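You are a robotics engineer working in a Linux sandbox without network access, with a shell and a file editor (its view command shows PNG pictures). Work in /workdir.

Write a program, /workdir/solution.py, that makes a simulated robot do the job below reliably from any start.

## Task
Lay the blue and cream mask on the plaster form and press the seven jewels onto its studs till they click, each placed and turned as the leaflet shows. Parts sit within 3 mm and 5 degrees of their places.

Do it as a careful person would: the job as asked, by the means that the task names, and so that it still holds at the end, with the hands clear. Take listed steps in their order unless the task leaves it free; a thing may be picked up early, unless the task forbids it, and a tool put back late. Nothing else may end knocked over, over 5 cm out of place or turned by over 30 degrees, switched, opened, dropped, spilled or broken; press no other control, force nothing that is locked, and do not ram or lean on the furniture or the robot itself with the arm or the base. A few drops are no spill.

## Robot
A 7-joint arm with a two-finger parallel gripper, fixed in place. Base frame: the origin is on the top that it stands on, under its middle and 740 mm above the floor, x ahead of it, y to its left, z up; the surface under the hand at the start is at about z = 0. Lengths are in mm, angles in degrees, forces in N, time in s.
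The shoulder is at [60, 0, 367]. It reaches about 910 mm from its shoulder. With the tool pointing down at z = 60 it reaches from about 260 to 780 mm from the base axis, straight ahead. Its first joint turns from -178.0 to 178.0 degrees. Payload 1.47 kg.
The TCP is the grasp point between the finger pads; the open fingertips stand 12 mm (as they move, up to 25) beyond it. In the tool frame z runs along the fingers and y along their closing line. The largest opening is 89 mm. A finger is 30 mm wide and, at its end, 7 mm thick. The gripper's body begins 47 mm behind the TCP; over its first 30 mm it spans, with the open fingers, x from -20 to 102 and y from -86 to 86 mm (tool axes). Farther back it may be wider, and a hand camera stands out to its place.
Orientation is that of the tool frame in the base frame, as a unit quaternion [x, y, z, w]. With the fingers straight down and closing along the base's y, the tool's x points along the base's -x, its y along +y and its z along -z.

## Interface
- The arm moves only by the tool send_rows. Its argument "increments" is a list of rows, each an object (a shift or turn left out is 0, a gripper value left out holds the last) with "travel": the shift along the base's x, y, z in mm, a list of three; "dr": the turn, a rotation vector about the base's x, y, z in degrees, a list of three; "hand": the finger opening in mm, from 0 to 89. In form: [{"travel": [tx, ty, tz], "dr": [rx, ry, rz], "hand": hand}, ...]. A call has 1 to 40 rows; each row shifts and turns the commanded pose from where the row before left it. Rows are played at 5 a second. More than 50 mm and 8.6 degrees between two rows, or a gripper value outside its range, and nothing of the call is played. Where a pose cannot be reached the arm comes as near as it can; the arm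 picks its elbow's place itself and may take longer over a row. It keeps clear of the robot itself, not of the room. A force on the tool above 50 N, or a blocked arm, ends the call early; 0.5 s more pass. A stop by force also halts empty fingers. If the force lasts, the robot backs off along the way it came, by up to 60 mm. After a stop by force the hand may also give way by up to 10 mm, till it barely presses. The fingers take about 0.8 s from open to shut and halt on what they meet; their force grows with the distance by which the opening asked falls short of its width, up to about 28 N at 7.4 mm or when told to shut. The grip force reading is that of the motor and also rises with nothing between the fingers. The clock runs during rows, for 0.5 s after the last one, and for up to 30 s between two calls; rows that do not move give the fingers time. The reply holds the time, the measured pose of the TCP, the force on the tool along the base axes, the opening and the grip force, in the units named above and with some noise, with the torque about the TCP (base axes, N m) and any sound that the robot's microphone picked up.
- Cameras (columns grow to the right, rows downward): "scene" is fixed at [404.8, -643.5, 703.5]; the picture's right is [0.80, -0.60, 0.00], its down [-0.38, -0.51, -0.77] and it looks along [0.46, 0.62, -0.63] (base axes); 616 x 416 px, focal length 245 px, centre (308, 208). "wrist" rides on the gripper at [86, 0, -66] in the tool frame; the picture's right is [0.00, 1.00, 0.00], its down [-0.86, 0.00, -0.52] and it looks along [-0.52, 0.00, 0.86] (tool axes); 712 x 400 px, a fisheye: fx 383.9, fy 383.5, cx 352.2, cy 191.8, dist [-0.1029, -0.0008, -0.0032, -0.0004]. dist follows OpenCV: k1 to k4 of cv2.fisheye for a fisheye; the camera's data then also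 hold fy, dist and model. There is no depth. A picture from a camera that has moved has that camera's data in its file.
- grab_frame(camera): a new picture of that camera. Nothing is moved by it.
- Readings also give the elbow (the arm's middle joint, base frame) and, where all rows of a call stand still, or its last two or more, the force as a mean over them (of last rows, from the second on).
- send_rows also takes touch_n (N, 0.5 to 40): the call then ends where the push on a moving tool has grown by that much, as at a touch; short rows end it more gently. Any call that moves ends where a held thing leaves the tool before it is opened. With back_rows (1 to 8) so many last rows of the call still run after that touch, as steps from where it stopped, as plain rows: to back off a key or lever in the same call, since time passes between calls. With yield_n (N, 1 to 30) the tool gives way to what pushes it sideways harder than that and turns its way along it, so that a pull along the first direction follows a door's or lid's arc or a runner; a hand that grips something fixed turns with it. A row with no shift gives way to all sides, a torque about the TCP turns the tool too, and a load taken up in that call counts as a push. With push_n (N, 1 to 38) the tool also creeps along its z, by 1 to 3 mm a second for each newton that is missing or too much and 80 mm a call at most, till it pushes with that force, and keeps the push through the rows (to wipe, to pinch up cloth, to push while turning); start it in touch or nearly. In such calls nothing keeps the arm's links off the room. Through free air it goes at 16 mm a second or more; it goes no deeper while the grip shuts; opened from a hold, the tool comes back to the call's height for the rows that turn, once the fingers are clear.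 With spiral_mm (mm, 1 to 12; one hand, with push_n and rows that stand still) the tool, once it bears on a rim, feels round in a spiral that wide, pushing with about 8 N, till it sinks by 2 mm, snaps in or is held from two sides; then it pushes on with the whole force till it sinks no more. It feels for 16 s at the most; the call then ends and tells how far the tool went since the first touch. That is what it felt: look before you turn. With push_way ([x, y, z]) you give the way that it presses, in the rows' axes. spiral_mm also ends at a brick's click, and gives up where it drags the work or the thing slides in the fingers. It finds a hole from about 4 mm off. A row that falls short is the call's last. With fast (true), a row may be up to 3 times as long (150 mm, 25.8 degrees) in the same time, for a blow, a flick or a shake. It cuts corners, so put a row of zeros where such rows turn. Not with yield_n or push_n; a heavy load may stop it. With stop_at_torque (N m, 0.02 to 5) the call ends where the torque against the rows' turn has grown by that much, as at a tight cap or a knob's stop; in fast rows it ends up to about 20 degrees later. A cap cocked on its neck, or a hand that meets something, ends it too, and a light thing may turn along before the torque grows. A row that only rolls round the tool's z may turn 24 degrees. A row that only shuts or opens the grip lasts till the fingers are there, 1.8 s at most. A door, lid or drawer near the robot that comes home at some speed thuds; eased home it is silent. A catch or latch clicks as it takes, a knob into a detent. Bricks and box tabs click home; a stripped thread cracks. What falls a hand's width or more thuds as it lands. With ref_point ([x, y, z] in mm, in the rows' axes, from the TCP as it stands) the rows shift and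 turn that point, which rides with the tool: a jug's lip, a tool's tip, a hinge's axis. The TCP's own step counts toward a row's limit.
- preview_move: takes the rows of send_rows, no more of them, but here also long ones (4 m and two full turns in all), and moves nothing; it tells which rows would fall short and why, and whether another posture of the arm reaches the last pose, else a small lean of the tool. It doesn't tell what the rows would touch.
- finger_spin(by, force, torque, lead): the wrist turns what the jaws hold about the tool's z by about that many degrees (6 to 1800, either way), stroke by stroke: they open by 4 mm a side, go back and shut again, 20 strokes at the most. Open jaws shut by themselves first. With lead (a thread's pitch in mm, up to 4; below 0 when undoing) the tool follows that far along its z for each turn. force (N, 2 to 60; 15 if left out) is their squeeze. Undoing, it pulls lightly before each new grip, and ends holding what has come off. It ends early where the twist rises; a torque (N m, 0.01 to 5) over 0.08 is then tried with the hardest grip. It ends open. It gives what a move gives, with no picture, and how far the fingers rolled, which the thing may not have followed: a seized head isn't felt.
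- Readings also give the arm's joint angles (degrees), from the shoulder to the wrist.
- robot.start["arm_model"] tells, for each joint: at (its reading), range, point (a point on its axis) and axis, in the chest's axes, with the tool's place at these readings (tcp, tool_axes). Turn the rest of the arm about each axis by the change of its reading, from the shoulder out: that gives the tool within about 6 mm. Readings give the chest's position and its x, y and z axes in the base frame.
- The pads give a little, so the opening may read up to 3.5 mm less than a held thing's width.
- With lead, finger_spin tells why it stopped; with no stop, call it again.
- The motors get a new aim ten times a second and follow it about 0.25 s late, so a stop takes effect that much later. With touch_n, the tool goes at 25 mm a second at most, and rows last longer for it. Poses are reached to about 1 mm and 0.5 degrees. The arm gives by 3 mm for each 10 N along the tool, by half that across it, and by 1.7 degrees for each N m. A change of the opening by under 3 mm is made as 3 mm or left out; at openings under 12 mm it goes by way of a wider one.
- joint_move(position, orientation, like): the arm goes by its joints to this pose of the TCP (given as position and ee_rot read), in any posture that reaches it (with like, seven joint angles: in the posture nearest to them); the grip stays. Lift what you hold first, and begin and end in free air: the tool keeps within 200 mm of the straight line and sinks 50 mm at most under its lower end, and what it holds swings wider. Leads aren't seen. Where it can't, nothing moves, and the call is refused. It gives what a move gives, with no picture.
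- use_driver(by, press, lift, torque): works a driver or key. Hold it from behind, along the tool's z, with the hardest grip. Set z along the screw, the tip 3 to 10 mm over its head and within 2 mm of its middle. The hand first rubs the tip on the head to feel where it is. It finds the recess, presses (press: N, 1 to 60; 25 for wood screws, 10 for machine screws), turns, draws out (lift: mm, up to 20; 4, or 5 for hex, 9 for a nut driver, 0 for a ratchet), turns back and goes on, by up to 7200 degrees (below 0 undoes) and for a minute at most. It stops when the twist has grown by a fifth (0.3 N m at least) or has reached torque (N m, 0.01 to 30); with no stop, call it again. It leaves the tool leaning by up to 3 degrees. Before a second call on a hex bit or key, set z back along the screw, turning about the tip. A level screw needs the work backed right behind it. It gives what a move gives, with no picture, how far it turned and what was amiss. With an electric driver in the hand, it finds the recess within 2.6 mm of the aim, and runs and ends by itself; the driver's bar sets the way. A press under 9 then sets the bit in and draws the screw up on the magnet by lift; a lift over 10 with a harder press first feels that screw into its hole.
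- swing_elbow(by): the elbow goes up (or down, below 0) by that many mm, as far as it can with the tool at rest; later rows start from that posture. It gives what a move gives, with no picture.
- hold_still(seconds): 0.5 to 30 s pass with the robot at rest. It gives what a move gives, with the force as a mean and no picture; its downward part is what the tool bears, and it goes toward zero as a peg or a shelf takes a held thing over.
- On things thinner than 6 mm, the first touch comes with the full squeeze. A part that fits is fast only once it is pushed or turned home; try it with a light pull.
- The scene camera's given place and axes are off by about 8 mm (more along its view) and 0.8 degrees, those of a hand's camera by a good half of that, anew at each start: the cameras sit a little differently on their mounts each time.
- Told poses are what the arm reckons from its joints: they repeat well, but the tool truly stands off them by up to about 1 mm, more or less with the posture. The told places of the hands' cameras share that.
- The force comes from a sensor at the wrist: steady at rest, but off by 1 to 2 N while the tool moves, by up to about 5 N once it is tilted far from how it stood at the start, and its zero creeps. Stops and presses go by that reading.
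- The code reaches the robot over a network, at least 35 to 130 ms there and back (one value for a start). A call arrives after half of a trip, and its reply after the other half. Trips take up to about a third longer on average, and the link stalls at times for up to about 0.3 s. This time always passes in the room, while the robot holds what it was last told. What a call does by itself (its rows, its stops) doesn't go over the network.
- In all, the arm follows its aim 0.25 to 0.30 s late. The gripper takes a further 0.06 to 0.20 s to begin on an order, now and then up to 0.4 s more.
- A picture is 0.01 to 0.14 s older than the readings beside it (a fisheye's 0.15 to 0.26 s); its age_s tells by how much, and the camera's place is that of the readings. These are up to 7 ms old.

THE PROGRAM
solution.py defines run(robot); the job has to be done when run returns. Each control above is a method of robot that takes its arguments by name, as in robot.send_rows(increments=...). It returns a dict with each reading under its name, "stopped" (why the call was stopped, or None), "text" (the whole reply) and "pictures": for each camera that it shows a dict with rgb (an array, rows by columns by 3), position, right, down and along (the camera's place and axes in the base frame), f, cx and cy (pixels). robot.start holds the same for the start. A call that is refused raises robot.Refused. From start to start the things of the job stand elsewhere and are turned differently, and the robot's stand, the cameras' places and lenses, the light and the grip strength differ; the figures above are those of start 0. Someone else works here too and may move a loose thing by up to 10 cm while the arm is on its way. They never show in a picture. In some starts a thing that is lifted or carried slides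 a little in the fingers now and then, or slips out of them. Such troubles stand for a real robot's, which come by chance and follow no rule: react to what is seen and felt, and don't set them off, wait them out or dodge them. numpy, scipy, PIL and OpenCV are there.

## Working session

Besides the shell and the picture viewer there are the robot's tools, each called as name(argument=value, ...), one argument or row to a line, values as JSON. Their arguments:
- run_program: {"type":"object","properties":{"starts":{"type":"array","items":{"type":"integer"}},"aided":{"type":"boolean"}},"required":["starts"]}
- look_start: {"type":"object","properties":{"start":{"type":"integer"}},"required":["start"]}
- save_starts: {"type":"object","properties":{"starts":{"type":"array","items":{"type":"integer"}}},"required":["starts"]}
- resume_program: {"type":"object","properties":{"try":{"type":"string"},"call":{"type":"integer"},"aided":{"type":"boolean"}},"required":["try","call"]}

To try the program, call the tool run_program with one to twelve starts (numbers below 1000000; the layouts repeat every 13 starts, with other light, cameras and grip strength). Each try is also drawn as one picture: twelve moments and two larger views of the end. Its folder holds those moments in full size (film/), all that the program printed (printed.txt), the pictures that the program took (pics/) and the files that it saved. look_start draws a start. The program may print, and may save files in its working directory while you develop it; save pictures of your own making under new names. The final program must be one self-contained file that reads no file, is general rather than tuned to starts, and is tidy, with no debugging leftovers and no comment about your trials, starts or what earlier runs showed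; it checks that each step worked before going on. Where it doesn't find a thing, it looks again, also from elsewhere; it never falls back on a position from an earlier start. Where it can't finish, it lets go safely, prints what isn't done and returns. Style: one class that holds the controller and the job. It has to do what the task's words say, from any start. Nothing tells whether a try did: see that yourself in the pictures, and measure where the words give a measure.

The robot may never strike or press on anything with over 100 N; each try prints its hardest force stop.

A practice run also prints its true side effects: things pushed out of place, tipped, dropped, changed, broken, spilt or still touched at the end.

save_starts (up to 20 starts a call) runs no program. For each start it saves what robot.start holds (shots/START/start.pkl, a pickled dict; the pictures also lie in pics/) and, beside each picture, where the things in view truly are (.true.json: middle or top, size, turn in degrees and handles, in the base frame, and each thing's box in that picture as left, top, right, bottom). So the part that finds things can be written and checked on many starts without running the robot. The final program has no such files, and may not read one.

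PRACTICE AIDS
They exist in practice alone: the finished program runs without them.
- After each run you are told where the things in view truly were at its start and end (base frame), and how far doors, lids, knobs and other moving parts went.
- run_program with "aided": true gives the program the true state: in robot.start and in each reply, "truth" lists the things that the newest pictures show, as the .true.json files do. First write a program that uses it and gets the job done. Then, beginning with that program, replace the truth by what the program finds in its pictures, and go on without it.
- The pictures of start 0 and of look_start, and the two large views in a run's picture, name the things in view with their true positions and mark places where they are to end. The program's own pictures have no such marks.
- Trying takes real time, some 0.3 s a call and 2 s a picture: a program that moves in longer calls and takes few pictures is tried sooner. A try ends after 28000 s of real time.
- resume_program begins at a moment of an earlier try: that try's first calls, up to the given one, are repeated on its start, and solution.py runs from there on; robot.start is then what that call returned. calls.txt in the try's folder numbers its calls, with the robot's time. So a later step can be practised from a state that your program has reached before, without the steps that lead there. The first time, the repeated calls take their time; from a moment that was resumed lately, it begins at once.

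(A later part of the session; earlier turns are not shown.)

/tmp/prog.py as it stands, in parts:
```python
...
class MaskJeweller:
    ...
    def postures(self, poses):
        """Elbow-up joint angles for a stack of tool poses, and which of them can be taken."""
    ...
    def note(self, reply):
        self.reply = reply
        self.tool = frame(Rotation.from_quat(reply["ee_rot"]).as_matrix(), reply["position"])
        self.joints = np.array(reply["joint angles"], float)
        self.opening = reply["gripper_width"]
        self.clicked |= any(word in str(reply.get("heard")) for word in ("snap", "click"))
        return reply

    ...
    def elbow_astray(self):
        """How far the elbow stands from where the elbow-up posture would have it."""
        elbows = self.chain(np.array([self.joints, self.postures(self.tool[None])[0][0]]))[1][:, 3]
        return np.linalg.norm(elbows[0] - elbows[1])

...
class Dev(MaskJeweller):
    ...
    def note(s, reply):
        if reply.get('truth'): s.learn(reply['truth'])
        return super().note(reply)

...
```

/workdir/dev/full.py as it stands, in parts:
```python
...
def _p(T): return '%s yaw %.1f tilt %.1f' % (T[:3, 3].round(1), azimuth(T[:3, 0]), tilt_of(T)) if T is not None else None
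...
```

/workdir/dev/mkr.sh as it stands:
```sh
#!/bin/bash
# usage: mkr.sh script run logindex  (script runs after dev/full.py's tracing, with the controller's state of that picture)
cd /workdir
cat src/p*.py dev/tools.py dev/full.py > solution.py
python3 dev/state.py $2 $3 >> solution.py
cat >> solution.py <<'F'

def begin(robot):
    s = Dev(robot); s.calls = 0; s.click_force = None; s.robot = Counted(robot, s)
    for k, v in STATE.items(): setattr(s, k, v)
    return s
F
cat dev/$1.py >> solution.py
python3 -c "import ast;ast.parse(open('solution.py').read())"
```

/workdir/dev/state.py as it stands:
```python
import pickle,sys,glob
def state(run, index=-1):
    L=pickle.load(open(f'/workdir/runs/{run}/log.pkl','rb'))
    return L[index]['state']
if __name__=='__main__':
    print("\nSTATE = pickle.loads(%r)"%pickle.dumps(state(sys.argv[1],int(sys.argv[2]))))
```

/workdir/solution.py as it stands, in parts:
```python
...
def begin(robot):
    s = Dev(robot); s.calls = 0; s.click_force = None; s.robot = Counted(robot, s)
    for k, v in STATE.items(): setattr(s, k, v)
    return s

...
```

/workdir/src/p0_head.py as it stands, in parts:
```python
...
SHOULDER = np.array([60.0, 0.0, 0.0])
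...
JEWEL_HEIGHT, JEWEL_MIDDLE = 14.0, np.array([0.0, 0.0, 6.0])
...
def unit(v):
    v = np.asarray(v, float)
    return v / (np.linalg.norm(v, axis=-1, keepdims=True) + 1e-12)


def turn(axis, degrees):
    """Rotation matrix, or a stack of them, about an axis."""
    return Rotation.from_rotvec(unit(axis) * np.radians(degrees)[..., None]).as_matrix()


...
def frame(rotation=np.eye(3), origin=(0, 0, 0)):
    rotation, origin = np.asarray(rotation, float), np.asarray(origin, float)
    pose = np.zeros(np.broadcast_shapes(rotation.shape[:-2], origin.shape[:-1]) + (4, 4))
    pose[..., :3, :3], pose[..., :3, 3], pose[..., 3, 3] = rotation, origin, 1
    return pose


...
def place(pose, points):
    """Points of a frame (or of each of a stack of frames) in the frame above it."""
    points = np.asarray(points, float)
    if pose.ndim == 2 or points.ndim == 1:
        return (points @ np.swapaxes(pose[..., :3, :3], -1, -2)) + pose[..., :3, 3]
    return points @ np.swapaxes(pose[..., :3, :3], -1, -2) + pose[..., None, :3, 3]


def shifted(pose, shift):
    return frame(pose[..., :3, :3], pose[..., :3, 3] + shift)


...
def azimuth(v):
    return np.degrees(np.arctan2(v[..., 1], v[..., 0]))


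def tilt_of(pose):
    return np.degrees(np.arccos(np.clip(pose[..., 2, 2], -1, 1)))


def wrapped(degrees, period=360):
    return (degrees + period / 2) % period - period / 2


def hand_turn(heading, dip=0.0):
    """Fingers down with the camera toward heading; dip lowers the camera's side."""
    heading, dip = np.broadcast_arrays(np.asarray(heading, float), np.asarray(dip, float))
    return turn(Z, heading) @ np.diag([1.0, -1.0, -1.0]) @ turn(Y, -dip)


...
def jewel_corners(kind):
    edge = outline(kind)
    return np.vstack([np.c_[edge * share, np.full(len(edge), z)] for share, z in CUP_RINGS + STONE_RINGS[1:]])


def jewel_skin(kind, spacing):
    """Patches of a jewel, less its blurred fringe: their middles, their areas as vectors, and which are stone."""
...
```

resume_program(
  try="023_start8",
  call=84,
  aided=true,
)

```text
start 8: the program ran to its end; ended at 3291 s after 1878 calls; force stops 0; side effects: none; picture: runs/027_start8/film.png
truly, at the start (base frame, mm): plaster face form middle [429.0, -44.0, 37.0], turned 121.0 degrees; blue and cream mask middle [267.0, 103.0, 32.0], turned -37.0 degrees; red teardrop jewel middle [713.0, -304.0, 16.0], turned -141.0 degrees; green pointed jewel middle [593.0, -401.0, 8.0], turned 109.0 degrees; green pointed jewel middle [759.0, -125.0, 8.0], turned -64.0 degrees; purple round jewel middle [402.0, -187.0, 11.0], turned 8.0 degrees; purple round jewel middle [565.0, -141.0, 16.0], turned 22.0 degrees; orange square jewel middle [635.0, -231.0, 16.0], turned -97.0 degrees; orange square jewel middle [518.0, -329.0, 8.0], turned 18.0 degrees
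truly, at the end (base frame, mm): plaster face form middle [429.0, -44.0, 37.0], turned 121.0 degrees; blue and cream mask middle [267.0, 103.0, 32.0], turned -37.0 degrees; red teardrop jewel middle [481.0, -265.0, 8.0], turned -33.0 degrees; green pointed jewel middle [418.0, -178.0, 16.0], turned 114.0 degrees; green pointed jewel middle [759.0, -125.0, 8.0], turned -64.0 degrees; purple round jewel middle [402.0, -187.0, 11.0], turned 8.0 degrees; purple round jewel middle [621.0, -66.0, 16.0], turned 170.0 degrees; orange square jewel middle [584.0, -118.0, 17.0], turned 91.0 degrees; orange square jewel middle [518.0, -329.0, 8.0], turned 18.0 degrees; jewel project board middle [460.0, -51.0, 5.0], turned -43.0 degrees; jewel leaflet middle [705.0, 97.0, 133.0], turned -43.0 degrees
red  0 | 90 c 180 A(89,-1,4) 90T c 148T A(89,1,3) 0T | 90 C 180 there is no room to put the red jewel down
green  90T miss LOST 90T A(33,0,-41) 0 | 101 miss 90 A(33,0,-40) 0 | 130 C 130 C 90 C 90 C 180 A(89,-0,3) 0T | LOST 0(r0)T | 90(r91) c 180(r179) A(89,-1,2) 147(r140)T A(89,-2,3) 0(r0)T | 90(r89) C 180(r179) A(89,-2,4) 120(r120)T A(89,-1,3)
purple  0 | LOST 90 A(25,1,-40) 0 | 103 C 180 A(89,-0,3) 90T C 157T miss 157(p145)T A(89,-1,3) 0T | 0 | 180 A(89,1,4) 0T | 90 C 180 A(89,1,3) 0T | 180 A(89,-0,3) 0T | LOST 180 A(89,1,4) 0T | 126 C
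orange  0 | 180 A(89,2,4) 0T | 0T | 90 A(33,0,-80) 0 | 122 A(89,-1,3) 0T | LOST 90T C 149T A(89,-1,3) 0T | 0T | 90 A(33,1,-121) 0 | 122 C 90 C 90 C 90 C 90 C 90 C 90 C
```

```bash
cd /workdir && grep -n -E "FAILED|stopped|HEARD|False" runs/027_start8/trace.txt | cut -c1-190; grep -A4 -E "plan_righting red" runs/027_start8/trace.txt | grep -E "plan_righting red|let go|identify red" | cut -c1-150
```

```text
26:[208|34] travel FAILED [ 466.  -270.    59.1] yaw 46.9 tilt 117.0 None
29:[212|34] travel FAILED [ 451.3 -256.3   59.1] yaw 46.9 tilt 117.0 None
32:[216|34] travel FAILED [ 480.7 -283.6   59.1] yaw 46.9 tilt 117.0 None
35:[220|34] travel FAILED [ 436.7 -242.7   59.1] yaw 46.9 tilt 117.0 None
39:[224|34] travel FAILED [ 594.5 -393.8   68.4] yaw 18.2 tilt 174.9 None
40:[224|34] take_jewel FAILED (np.float64(0.8138691816103767), (np.float64(0.8102045702900607), np.float64(0.40390814809496134)))
43:[228|34] travel FAILED [ 567.  -432.2   71. ] yaw 52.9 tilt 148.9 None
46:[232|34] travel FAILED [ 614.5 -369.2   71. ] yaw -127.1 tilt 148.9 None
49:[236|34] travel FAILED [ 554.4 -416.1   71. ] yaw 22.9 tilt 148.9 None
52:[240|34] travel FAILED [ 595.6 -361.5   71. ] yaw -97.1 tilt 148.9 None
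55:[244|34] travel FAILED [ 567.  -432.2  120.5] yaw 52.9 tilt 148.9 None
58:[248|34] travel FAILED [ 614.5 -369.2  120.5] yaw -127.1 tilt 148.9 None
61:[252|34] travel FAILED [ 554.4 -416.1  120.5] yaw 22.9 tilt 148.9 None
64:[256|34] travel FAILED [ 595.6 -361.5  120.5] yaw -97.1 tilt 148.9 None
67:[260|34] travel FAILED [ 567.  -432.2  186.5] yaw 52.9 tilt 148.9 None
70:[264|34] travel FAILED [ 614.5 -369.2  186.5] yaw -127.1 tilt 148.9 None
73:[268|34] travel FAILED [ 554.4 -416.1  186.5] yaw 22.9 tilt 148.9 None
76:[272|34] travel FAILED [ 595.6 -361.5  186.5] yaw -97.1 tilt 148.9 None
82:[290] HEARD thud, thud
83:[290|37] play stopped: stopped in row 9: the held thing left the tool; the commanded pose is now the measured one
84:[290|37] travel FAILED [332.8 -58.2  88.1] yaw 19.8 tilt 166.9 stopped in row 9: the held thing left the tool; the commanded pose is now the measured one
97:[377|51] take False want 27.0 got 21.6
98:[377|51] take_jewel FAILED (np.float64(0.9358497123477661), (np.float64(0.5057048835097547), np.float64(0.29273493126836175)))
122:[570|85] play stopped: stopped in row 8: the held thing left the tool; the commanded pose is now the measured one
123:[570|85] travel FAILED [ 527.7 -204.2   38.1] yaw -131.3 tilt 116.5 stopped in row 8: the held thing left the tool; the commanded pose is now the measured one
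176:[998|159] play stopped: stopped in row 6: the force on the tool changed by as much as was asked; the commanded pose now lies on the row's line, as far along as the tool got
177:[999|159] take False want 19.0 got 18.8
178:[999|159] take_jewel FAILED (np.float64(0.434395632422958), (np.float64(1.5012113246842438), np.float64(0.18917704147137443)))
210:[1263] HEARD thud
211:[1263|203] play stopped: stopped in row 8: the held thing left the tool; the commanded pose is now the measured one
212:[1263|203] travel FAILED [598.5 -87.4  40.6] yaw 19.6 tilt 121.5 stopped in row 8: the held thing left the tool; the commanded pose is now the measured one
234:[1431|233] take_jewel FAILED (np.float64(0.7253749320796183), (np.float64(4.099328218588986), np.float64(0.00034191958014814203)))
253:[1575] HEARD thud
254:[1575|255] play stopped: stopped in row 20: the held thing left the tool; the commanded pose is now the measured one
255:[1575|255] travel FAILED [ 561.2 -195.9   41.6] yaw 31.4 tilt 123.5 stopped in row 20: the held thing left the tool; the commanded pose is now the measured one
259:[1613|263] play stopped: stopped in row 14: the force on the tool changed by as much as was asked; the commanded pose now lies on the row's line, as far along as the tool got
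266:[1659|272] take_jewel FAILED (np.float64(0.7500624354496321), (np.float64(4.205013457371625), np.float64(0.0005818382093653543)))
[60|11] plan_righting red tilt 175 hand 24 pitch -152
   let go at tilt, fall, off (89, -1.3, 4.0) [ 477.9 -258.8   23.4] yaw -43.2 tilt 89.2 hand 63
[92|16] identify red [ 468.6 -258.1    8.8] yaw -47.9 tilt 90.3 share 0.84 views 3{red te [ 476 -256    8] y-49 t90}
[113|20] plan_righting red tilt 147 hand 5 pitch -144
   let go at tilt, fall, off (89, 1.3, 3.0) [ 478.2 -257.6   20.3] yaw -45.0 tilt 89.0 hand 55
[145|25] identify red [ 471.8 -276.4   -1.2] yaw -91.4 tilt 0.2 share 0.76 views 3{red te [ 476 -277    7] y-91 t0}
[192|33] plan_righting red tilt 180 hand 28 pitch -152
[649|100] plan_righting red tilt 180 hand 28 pitch -152
   let go at tilt, fall, off (89, -0.6, 2.3) [ 478.2 -257.1   20.3] yaw 136.7 tilt 89.4 hand 63
[679|105] identify red [ 472.7 -262.9   13.8] yaw 135.4 tilt 140.2 share 0.92 views 3{red te [ 479 -258   11] y135 t147}
[679|105] plan_righting red tilt 140 hand 4 pitch -136
   let go at tilt, fall, off (89, -1.5, 2.9) [ 478.3 -258.    19.4] yaw 137.4 tilt 89.0 hand 47
[709|110] identify red [ 458.2 -277.8   -1.1] yaw 129.5 tilt 0.4 share 0.78 views 3{red te [ 457 -280    7] y130 t0}
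[754|118] plan_righting red tilt 179 hand 27 pitch -152
   let go at tilt, fall, off (89, -1.5, 4.0) [ 478.  -259.1   25. ] yaw -43.0 tilt 89.3 hand 63
[786|123] identify red [ 470.7 -258.4   11.3] yaw -5.9 tilt 120.6 share 0.85 views 3{red te [ 477 -257    8] y-6 t120}
[786|123] plan_righting red tilt 121 hand 8 pitch 120
   let go at tilt, fall, off (89, -0.9, 3.0) [ 476.  -259.1   18. ] yaw -45.7 tilt 88.9 hand 31
[818|128] identify red [ 473.5 -269.1    9.2] yaw -21.6 tilt 95.7 share 0.77 views 3{red te [ 481 -265    8] y-33 t90}
```

```bash
cd /workdir && sed -n '1,3p' runs/027_start8/calls.txt | cut -c1-200; grep -n "joint_move" runs/027_start8/calls.txt | head -8 | cut -c1-250; sed -n 19,27p runs/027_start8/trace.txt | cut -c1-150; which gcc cc clang tcc g++ rustc; dev/py -c "import numba" ; dev/py -c "import mujoco"
```

```text
1 6.0 s send_rows
2 7.1 s hold_still
3 7.2 s grab_frame
112:112 220.0 s joint_move
125:125 243.5 s joint_move
339:339 577.2 s joint_move
350:350 599.8 s joint_move
378:378 644.7 s joint_move
389:389 665.6 s joint_move
456:456 780.4 s joint_move
469:469 803.5 s joint_move
[157|26] take True want 20.9 got 21.2
[171|29] identify red [ 565.9 -223.6   18.1] yaw 140.8 tilt 90.2 share 0.76 views 3{red te [ 565 -231   17] y140 t90}
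[183|30] topple red tilt 90
[192|33] identify red [ 557.1 -234.8   21.7] yaw 61.7 tilt 179.7 share 0.87 views 3{red te [ 561 -236   16] y63 t180}
[192|33] plan_righting red tilt 180 hand 28 pitch -152
[205|34] take True want 20.9 got 20.8
[208|34] straighten 
[208|34] travel FAILED [ 466.  -270.    59.1] yaw 46.9 tilt 117.0 None
[210|34] straighten which: no gcc in (/usr/local/sbin:/usr/local/bin:/usr/sbin:/usr/bin:/sbin:/bin)
which: no cc in (/usr/local/sbin:/usr/local/bin:/usr/sbin:/usr/bin:/sbin:/bin)
which: no clang in (/usr/local/sbin:/usr/local/bin:/usr/sbin:/usr/bin:/sbin:/bin)
which: no tcc in (/usr/local/sbin:/usr/local/bin:/usr/sbin:/usr/bin:/sbin:/bin)
which: no g++ in (/usr/local/sbin:/usr/local/bin:/usr/sbin:/usr/bin:/sbin:/bin)
which: no rustc in (/usr/local/sbin:/usr/local/bin:/usr/sbin:/usr/bin:/sbin:/bin)
Traceback (most recent call last):
  File "<string>", line 1, in <module>
    import numba
ModuleNotFoundError: No module named 'numba'
```

```bash
cd /workdir && cat dev/py; dev/py -c "import mujoco; print(mujoco.__version__)"; sed -n 318,342p runs/027_start8/calls.txt | tr '\n' ';'
```

```text
#!/bin/bash
cd /workdir; PYTHONPATH=/workdir:$PYTHONPATH python3 "$@"
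3.10.0
318 539.5 s send_rows;319 540.9 s send_rows;320 542.3 s send_rows;321 543.6 s send_rows;322 544.9 s send_rows;323 546.3 s send_rows;324 547.7 s send_rows;325 553.2 s send_rows;326 554.3 s hold_still;327 554.4 s grab_frame;328 555.4 s send_rows;329 557.5 s send_rows;330 558.6 s hold_still;331 558.7 s grab_frame;332 559.7 s send_rows;333 563.5 s send_rows;334 564.5 s hold_still;335 564.6 s grab_frame;336 566.9 s send_rows;337 569.2 s send_rows;338 570.3 s send_rows;339 577.2 s joint_move;340 580.6 s send_rows;341 581.7 s hold_still;342 581.8 s grab_frame;
```

```bash
cd /workdir && cat > dev/toy.py <<'E'
"""my own toy physics: one jewel (measured shape), a table, a board edge (x>0 is board) and two finger boxes"""
from dev.off import *
import mujoco
_M={}
def model(kind,mu,tc,board=True):
    key=(kind,mu,tc,board)
    if key not in _M:
        v=' '.join('%.5f'%x for x in (jewel_corners(kind)/1000).ravel())
        _M[key]=mujoco.MjModel.from_xml_string(f'''<mujoco><option timestep="0.001" cone="elliptic" impratio="5"/>
<default><geom friction="{mu} 0.0005 0.0001" solref="{tc} 1" solimp="0.95 0.99 0.001"/></default>
<asset><mesh name="j" vertex="{v}"/></asset><worldbody><geom type="plane" size="1 1 .1"/>
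{'<geom type="box" size=".1 .2 .0045" pos=".1 0 .0045"/>' if board else ''}
<body name="j"><freejoint/><geom type="mesh" mesh="j" density="1500"/></body>
<body name="f" pos="0 0 1"><joint type="slide" axis="1 0 0" armature="100"/><joint type="slide" axis="0 1 0" armature="100"/><joint type="slide" axis="0 0 1" armature="100"/>
<geom name="f" type="box" size=".007 .015 .02" mass="0.001" friction="0.8 0.005 0.0001"/></body></worldbody></mujoco>''')
    return _M[key]
def put(d,p): d.qpos[:3]=p[:3,3]/1000; d.qpos[3:7]=np.roll(Rotation.from_matrix(p[:3,:3]).as_quat(),1)
def pose(d): return frame(Rotation.from_quat(np.roll(d.qpos[3:7],-1)).as_matrix(),d.qpos[:3]*1000)
def drop(kind,p,mu=.5,tc=.006,board=True,T=1.2):
    m=model(kind,mu,tc,board); d=mujoco.MjData(m); put(d,p); mujoco.mj_step(m,d,int(T*1000)); return pose(d)
def cls(p):
    t=tilt_of(p); return '0' if t<12 else 'l' if t<60 else '9' if t<105 else 'd' if t<165 else 'I'
def edge_pose(kind,r,spin,off,fall,rng=None):
    R=turn(Y,r)@turn(Z,spin)
    if rng is not None: R=Rotation.from_rotvec(np.radians(rng.normal(0,2,3))).as_matrix()@R; off+=rng.normal(0,.8); fall+=rng.uniform(0,1.2)
    p=frame(R,[-off,0,40]-R@JEWEL_MIDDLE); P=place(p,jewel_skin(kind,.6)[0])
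    return shifted(p,(fall+.5-(P[:,2]-9*(P[:,0]>-.4)).min())*Z)
def tally(l): return ' '.join('%s:%d'%(k,l.count(k)) for k in '0l9dI' if k in l)
E
cat > /tmp/t.py <<'E'
from dev.toy import *
rng=np.random.default_rng(0)
for mu,tc in((.4,.006),(.7,.006),(.5,.02),(1.,.01)):
    print('mu',mu,tc)
    for kind,spin in (('red',90),('red',-90),('red',0),('purple',0),('orange',0),('green',0)):
        print('  ',kind,spin,'tip z %.0f'%(turn(Y,89)@turn(Z,spin))[2,1],'|',' | '.join(tally([cls(drop(kind,edge_pose(kind,89,spin,off,0,rng),mu,tc)) for _ in range(12)]) for off in (2,3,4,5)))
E
time dev/py /tmp/t.py
```

```text
mu 0.4 0.006
   red 90 tip z 1 | 0:5 9:7 | 0:9 9:3 | 0:6 9:6 | 0:9 9:3
   red -90 tip z -1 | 0:8 d:1 I:3 | 0:1 9:1 d:9 I:1 | 9:4 d:8 | 0:2 9:7 d:3
   red 0 tip z 0 | 0:11 9:1 | 0:12 | 0:12 | 0:12
   purple 0 tip z 0 | 0:12 | 0:12 | 0:12 | 0:11 9:1
   orange 0 tip z 0 | 0:12 | 0:12 | 0:12 | 0:12
   green 0 tip z 0 | 0:8 9:3 I:1 | 0:3 9:9 | 0:1 9:11 | 9:12
mu 0.7 0.006
   red 90 tip z 1 | 0:12 | 0:12 | 0:12 | 0:12
   red -90 tip z -1 | 0:9 9:2 d:1 | 0:5 9:4 d:1 I:2 | 0:7 9:4 I:1 | 0:7 9:2 I:3
   red 0 tip z 0 | 0:12 | 0:12 | 0:12 | 0:12
   purple 0 tip z 0 | 0:12 | 0:12 | 0:12 | 0:12
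   orange 0 tip z 0 | 0:12 | 0:12 | 0:12 | 0:12
   green 0 tip z 0 | 0:6 9:3 d:2 I:1 | 0:8 9:2 d:2 | 0:8 9:3 I:1 | 0:9 9:1 d:2
mu 0.5 0.02
   red 90 tip z 1 | 0:12 | 0:12 | 0:12 | 0:11 9:1
   red -90 tip z -1 | 0:6 d:6 | 0:3 d:9 | 0:5 9:3 d:4 | 0:3 9:8 d:1
   red 0 tip z 0 | 0:12 | 0:12 | 0:12 | 0:12
   purple 0 tip z 0 | 0:12 | 0:12 | 0:12 | 0:12
   orange 0 tip z 0 | 0:12 | 0:12 | 0:12 | 0:12
   green 0 tip z 0 | 0:5 9:7 | 0:4 9:6 d:1 I:1 | 0:7 9:4 d:1 | 0:6 9:4 d:2
mu 1.0 0.01
   red 90 tip z 1 | 0:12 | 0:12 | 0:12 | 0:12
   red -90 tip z -1 | 0:10 I:2 | 0:11 I:1 | 0:12 | 0:11 9:1
   red 0 tip z 0 | 0:12 | 0:12 | 0:12 | 0:12
   purple 0 tip z 0 | 0:12 | 0:12 | 0:12 | 0:12
   orange 0 tip z 0 | 0:12 | 0:12 | 0:12 | 0:12
   green 0 tip z 0 | 0:9 9:2 I:1 | 0:10 9:2 | 0:11 9:1 | 0:10 9:2
real	0m12.480s
user	0m12.451s
sys	0m0.067s
```

```bash
cd /workdir && cat > /tmp/t.py <<'E'
from dev.toy import *
rng=np.random.default_rng(0)
PH=[(.35,.006),(.5,.01),(.45,.02),(.6,.006)]
for kind,spin in (('red',90),('red',-90),('red',0),('purple',0),('orange',0),('green',0),('green',90)):
    print(kind,spin)
    for r,fall in ((70,0),(80,0),(80,4),(89,0),(89,4),(98,0)):
        print('    r',r,'fall',fall,[int(100*np.mean([cls(drop(kind,edge_pose(kind,r,spin,off,fall,rng),*PH[i%4],T=.8)) in '0l' for i in range(24)])) for off in (1,2,3,4,5,6)])
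E
time dev/py /tmp/t.py
```

```text
red 90
    r 70 fall 0 [100, 100, 100, 100, 100, 95]
    r 80 fall 0 [91, 91, 95, 79, 87, 83]
    r 80 fall 4 [91, 95, 95, 91, 87, 87]
    r 89 fall 0 [87, 91, 70, 83, 75, 58]
    r 89 fall 4 [83, 87, 79, 87, 70, 83]
    r 98 fall 0 [79, 95, 79, 62, 70, 29]
red -90
    r 70 fall 0 [70, 95, 100, 100, 100, 100]
    r 80 fall 0 [70, 95, 100, 83, 37, 37]
    r 80 fall 4 [79, 95, 83, 62, 33, 16]
    r 89 fall 0 [79, 62, 41, 25, 16, 25]
    r 89 fall 4 [41, 41, 33, 29, 25, 25]
    r 98 fall 0 [20, 16, 25, 37, 37, 41]
red 0
    r 70 fall 0 [91, 95, 100, 100, 100, 100]
    r 80 fall 0 [87, 95, 100, 95, 100, 95]
    r 80 fall 4 [91, 100, 91, 91, 100, 100]
    r 89 fall 0 [91, 95, 100, 100, 95, 91]
    r 89 fall 4 [91, 91, 95, 100, 100, 83]
    r 98 fall 0 [100, 100, 100, 100, 100, 66]
purple 0
    r 70 fall 0 [100, 95, 100, 100, 100, 100]
    r 80 fall 0 [87, 100, 100, 100, 100, 100]
    r 80 fall 4 [83, 100, 100, 100, 100, 100]
    r 89 fall 0 [95, 100, 100, 100, 100, 83]
    r 89 fall 4 [100, 100, 100, 100, 100, 100]
    r 98 fall 0 [100, 100, 100, 95, 91, 66]
orange 0
    r 70 fall 0 [95, 100, 100, 100, 100, 100]
    r 80 fall 0 [100, 100, 100, 100, 100, 100]
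    r 80 fall 4 [83, 100, 100, 100, 100, 100]
    r 89 fall 0 [87, 100, 100, 100, 100, 91]
    r 89 fall 4 [87, 100, 100, 100, 95, 91]
    r 98 fall 0 [100, 100, 100, 100, 95, 79]
green 0
    r 70 fall 0 [58, 91, 100, 100, 91, 66]
    r 80 fall 0 [70, 95, 83, 41, 41, 37]
    r 80 fall 4 [79, 95, 75, 33, 50, 50]
    r 89 fall 0 [70, 58, 33, 33, 25, 16]
    r 89 fall 4 [62, 50, 25, 41, 37, 33]
    r 98 fall 0 [29, 33, 33, 33, 16, 16]
green 90
    r 70 fall 0 [87, 100, 100, 100, 100, 100]
    r 80 fall 0 [87, 100, 100, 100, 100, 91]
    r 80 fall 4 [83, 100, 100, 100, 100, 100]
    r 89 fall 0 [91, 100, 100, 100, 95, 87]
    r 89 fall 4 [91, 100, 100, 100, 100, 100]
    r 98 fall 0 [95, 100, 100, 100, 95, 66]
real	0m47.394s
user	0m47.538s
sys	0m0.052s
```

```bash
cd /workdir && cat >> dev/toy.py <<'E'
def push(kind,p,track,ahead,mu,tc,speed=10,yaw=0):
    """track: points of the lower front edge of a flat finger that faces -x"""
    m=model(kind,mu,tc,False); d=mujoco.MjData(m); put(d,p)
    T=(track+[7,0,20])/1000-[0,0,1]; d.qpos[7:]=T[0]; m.dof_armature[6:]=100
    for a,b in zip(T,T[1:]):
        n=max(int(np.linalg.norm(b-a)*1e6/speed),1)
        for k in range(0,n,10):
            d.qvel[6:]=(a+(b-a)*(k+10)/n-d.qpos[7:])/0.01; d.qfrc_applied[8]=0.00981; mujoco.mj_step(m,d,10)
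    d.qvel[6:]=[0,0,.05]; mujoco.mj_step(m,d,900); return pose(d)
def side_pose(kind,spin,mu=.5,tc=.006,tilt=90):
    p=frame(turn(Y,tilt)@turn(Z,spin)); p=shifted(p,(0.05-place(p,jewel_corners(kind))[:,2].min())*Z); return drop(kind,p,mu,tc,False,.5)
E
cat > /tmp/t2.py <<'E'
from dev.toy import *
rng=np.random.default_rng(0)
PH=[(.35,.006),(.5,.01),(.45,.02),(.6,.006)]
kind='red'
p=side_pose(kind,-32.6); print(tilt_of(p),place(p,jewel_corners(kind)).min(0),place(p,jewel_corners(kind)).max(0))
def trial(h0,rise,yaw,speed,i,run=14):
    q=frame(turn(Z,yaw+rng.normal(0,3)))@p
    S=place(q,jewel_skin(kind,.6)[0]); h=h0+rng.normal(0,.7); top=S[S[:,2]>h]; c=top[top[:,0].argmax()]; x=c[0]+.4+rng.normal(0,.5)
    tr=np.array([[x+4,c[1],h],[x,c[1],h],[x-run*.5,c[1],h+rise*.7],[x-run,c[1],h+rise]])
    return cls(push(kind,q,tr,-X,*PH[i%4],speed))
for speed in (10,60):
  for h0 in (12,14,16,18):
    for rise in (0,3,6,10):
        print(speed,'h',h0,'rise',rise,[int(100*np.mean([trial(h0,rise,yaw,speed,i)=='0' for i in range(12)])) for yaw in (-30,-15,0,15,30)])
E
time dev/py /tmp/t2.py
```

```text
90.06289404725771 [ -0.   -11.65  -0.01] [14.02 15.25 20.98]
10 h 12 rise 0 [0, 0, 0, 0, 0]
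10 h 12 rise 3 [0, 8, 8, 0, 0]
10 h 12 rise 6 [75, 83, 100, 75, 33]
10 h 12 rise 10 [25, 16, 33, 0, 16]
10 h 14 rise 0 [0, 0, 0, 0, 0]
10 h 14 rise 3 [16, 33, 58, 25, 8]
10 h 14 rise 6 [75, 91, 100, 75, 41]
10 h 14 rise 10 [0, 0, 0, 0, 0]
10 h 16 rise 0 [0, 0, 0, 0, 0]
10 h 16 rise 3 [58, 66, 75, 75, 8]
10 h 16 rise 6 [0, 33, 16, 33, 16]
10 h 16 rise 10 [0, 0, 0, 0, 0]
10 h 18 rise 0 [33, 41, 41, 33, 0]
10 h 18 rise 3 [41, 75, 66, 66, 33]
10 h 18 rise 6 [0, 0, 0, 0, 0]
10 h 18 rise 10 [0, 0, 0, 0, 0]
60 h 12 rise 0 [0, 0, 0, 0, 0]
60 h 12 rise 3 [0, 0, 16, 0, 0]
60 h 12 rise 6 [41, 83, 100, 75, 66]
60 h 12 rise 10 [16, 41, 41, 66, 8]
60 h 14 rise 0 [0, 0, 0, 0, 0]
60 h 14 rise 3 [0, 8, 33, 8, 0]
60 h 14 rise 6 [75, 91, 100, 75, 50]
60 h 14 rise 10 [0, 0, 0, 0, 0]
60 h 16 rise 0 [0, 0, 0, 0, 0]
60 h 16 rise 3 [25, 50, 58, 16, 0]
60 h 16 rise 6 [25, 33, 41, 16, 0]
60 h 16 rise 10 [0, 0, 0, 0, 0]
60 h 18 rise 0 [41, 33, 25, 16, 0]
60 h 18 rise 3 [83, 75, 75, 58, 8]
60 h 18 rise 6 [0, 0, 0, 0, 0]
60 h 18 rise 10 [0, 0, 0, 0, 0]
real	0m36.329s
user	0m36.437s
sys	0m0.040s
```

```bash
cd /workdir && cat > /tmp/t2.py <<'E'
from dev.toy import *
rng=np.random.default_rng(0)
PH=[(.35,.006),(.5,.01),(.45,.02),(.6,.006)]
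P={'red':side_pose('red',-32.6),'green':side_pose('green',90),'purple':side_pose('purple',0),'orange':side_pose('orange',0)}
def trial(kind,hs,xs,i):
    q=frame(turn(Z,rng.normal(0,5)))@P[kind]
    S=place(q,jewel_corners(kind)); top=S[:,2].max(); x=S[:,0].max()+rng.normal(0,.7); y=S[S[:,2].argmax(),1]; dz=rng.normal(0,.9)
    tr=np.array([[x+4,y,hs[0]*top+dz]]+[[x-a,y,h*top+dz] for a,h in zip(xs,hs)])
    return cls(push(kind,q,tr,-X,*PH[i%4],15))
for hs,xs in [((.62,.82,.9),(0,7,14)),((.62,.85,.9),(0,7,14)),((.62,.88,.92),(0,7,14)),((.62,.8,.88),(0,7,16)),((.55,.8,.88),(0,7,16)),((.62,.85,.9),(0,5,16)),((.62,.87,.87),(0,7,18)),((.66,.87,.92),(0,6,18)),((.55,.85,.9),(0,8,18)),((.62,.9,.9),(0,9,18))]:
    print(hs,xs,[tally([trial(k,hs,xs,i) for i in range(40 if k=='red' else 16)]) for k in P])
E
time dev/py /tmp/t2.py
```

```text
(0.62, 0.82, 0.9) (0, 7, 14) ['0:38 I:2', '0:4 9:7 d:2 I:3', '0:13 9:3', '9:14 I:2']
(0.62, 0.85, 0.9) (0, 7, 14) ['0:39 9:1', '0:6 9:6 I:4', '0:12 9:1 I:3', '9:15 I:1']
(0.62, 0.88, 0.92) (0, 7, 14) ['0:38 I:2', '0:12 9:3 I:1', '0:14 9:1 I:1', '0:7 9:7 I:2']
(0.62, 0.8, 0.88) (0, 7, 16) ['0:39 I:1', '0:3 9:11 I:2', '0:12 d:2 I:2', '9:15 I:1']
(0.55, 0.8, 0.88) (0, 7, 16) ['0:40', '0:8 9:5 d:1 I:2', '0:14 I:2', '0:3 9:12 I:1']
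(0.62, 0.85, 0.9) (0, 5, 16) ['0:31 9:4 I:5', '0:6 9:4 I:6', '0:13 9:1 d:1 I:1', '0:6 9:8 I:2']
(0.62, 0.87, 0.87) (0, 7, 18) ['0:37 9:3', '0:9 9:4 I:3', '0:13 9:1 I:2', '0:5 9:11']
(0.66, 0.87, 0.92) (0, 6, 18) ['0:38 9:1 I:1', '0:7 9:7 I:2', '0:14 d:1 I:1', '9:11 I:5']
(0.55, 0.85, 0.9) (0, 8, 18) ['0:39 I:1', '0:12 9:4', '0:16', '0:10 9:6']
(0.62, 0.9, 0.9) (0, 9, 18) ['0:40', '0:10 9:5 I:1', '0:16', '0:7 9:8 I:1']
real	0m22.027s
user	0m22.036s
sys	0m0.062s
```

```bash
cd /workdir && grep -n straighten runs/027_start8/trace.txt | head -8 | tr '\n' ' '; awk '$1>=280 && $1<=320' runs/027_start8/calls.txt | tr '\n' ';'; cat > dev/y5.py <<'E'

def run(robot):
    s = begin(robot)
    print(_p(s.tool), s.joints, s.opening, s.arm.ranges.T, s.postures(s.tool[None]), s.elbow_astray())
    pickle.dump((s.tool, s.joints), open('at.pkl', 'wb'))
    here = s.tool[:3, 3]; outward = (here - SHOULDER) * [1, 1, 0]
    spot = SHOULDER + unit(outward) * np.clip(np.linalg.norm(outward), 330, 430) + max(here[2], 300) * Z
    side = np.clip(wrapped(azimuth(s.tool[:3, 0]) - azimuth(outward)), -120, 120)
    pose = frame(hand_turn(azimuth(outward) + side), spot)
    print(side, s.postures(pose[None]))
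    try:
        s.note(s.robot.joint_move(position=spot.tolist(), orientation=Rotation.from_matrix(pose[:3, :3]).as_quat().tolist(), like=s.postures(pose[None])[0][0].tolist()))
        print(s.joints)
    except robot.Refused as e: print('refused', e)
E
dev/mkr.sh y5 023_start8 29
```

```text
2:[28|4] straighten  5:[41|7] straighten  25:[208|34] straighten  27:[210|34] straighten  28:[212|34] straighten  30:[214|34] straighten  31:[216|34] straighten  33:[218|34] straighten  280 488.3 s hold_still;281 489.4 s hold_still;282 489.5 s grab_frame;283 490.7 s send_rows;284 492.9 s send_rows;285 493.7 s send_rows;286 494.5 s send_rows;287 495.3 s send_rows;288 496.5 s send_rows;289 497.5 s hold_still;290 499.1 s send_rows;291 502.3 s send_rows;292 503.7 s send_rows;293 505.0 s send_rows;294 506.4 s send_rows;295 507.7 s send_rows;296 509.0 s send_rows;297 510.4 s send_rows;298 512.0 s send_rows;299 513.4 s send_rows;300 514.8 s send_rows;301 516.1 s send_rows;302 517.4 s send_rows;303 518.8 s send_rows;304 520.3 s send_rows;305 521.6 s send_rows;306 523.0 s send_rows;307 524.4 s send_rows;308 525.9 s send_rows;309 527.2 s send_rows;310 528.5 s send_rows;311 529.9 s send_rows;312 531.4 s send_rows;313 532.7 s send_rows;314 534.0 s send_rows;315 535.4 s send_rows;316 536.9 s send_rows;317 538.2 s send_rows;318 539.5 s send_rows;319 540.9 s send_rows;320 542.3 s send_rows;
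```

resume_program(
  try="027_start8",
  call=298,
  aided=true,
)

```text
start 8: the program ran to its end; ended at 510 s after 1 calls; force stops 0; side effects: none; picture: runs/028_start8/film.png
truly, at the start (base frame, mm): plaster face form middle [429.0, -44.0, 37.0], turned 121.0 degrees; blue and cream mask middle [267.0, 103.0, 32.0], turned -37.0 degrees; red teardrop jewel middle [713.0, -304.0, 16.0], turned -141.0 degrees; green pointed jewel middle [593.0, -401.0, 8.0], turned 109.0 degrees; green pointed jewel middle [759.0, -125.0, 8.0], turned -64.0 degrees; purple round jewel middle [402.0, -187.0, 11.0], turned 8.0 degrees; purple round jewel middle [565.0, -141.0, 16.0], turned 22.0 degrees; orange square jewel middle [635.0, -231.0, 16.0], turned -97.0 degrees; orange square jewel middle [518.0, -329.0, 8.0], turned 18.0 degrees
truly, at the end (base frame, mm): plaster face form middle [429.0, -44.0, 37.0], turned 121.0 degrees; blue and cream mask middle [267.0, 103.0, 32.0], turned -37.0 degrees; red teardrop jewel middle [705.0, -300.0, 16.0], turned -100.0 degrees; green pointed jewel middle [593.0, -401.0, 8.0], turned 109.0 degrees; green pointed jewel middle [759.0, -125.0, 8.0], turned -64.0 degrees; purple round jewel middle [402.0, -187.0, 11.0], turned 8.0 degrees; purple round jewel middle [565.0, -141.0, 16.0], turned 22.0 degrees; orange square jewel middle [635.0, -231.0, 16.0], turned -97.0 degrees; orange square jewel middle [518.0, -329.0, 8.0], turned 18.0 degrees; jewel project board middle [460.0, -51.0, 5.0], turned -43.0 degrees; jewel leaflet middle [705.0, 96.0, 133.0], turned -43.0 degrees
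[ 449.5 -181.7  300.8] yaw 136.8 tilt 152.5 [  60.3   31.3 -102.6  124.  -134.9  -41.6  -22.6] 0.0 [[-175. -116. -175.   -3. -175.  -95. -175.]
 [ 175.  118.  175.  181.  175.  178.  175.]] (array([[ -28.14,  -20.44,    4.75,  152.04,  -17.36,   23.06, -145.84]]), array([ True])) 178.33241163727192
120.0 (array([[ -25.01,   -5.87,    0.  ,  127.98,   -0.  ,   57.9 , -120.  ]]), array([ True]))
[ -22.    -5.8   -3.   127.9   -0.2   57.8 -119.7]
```

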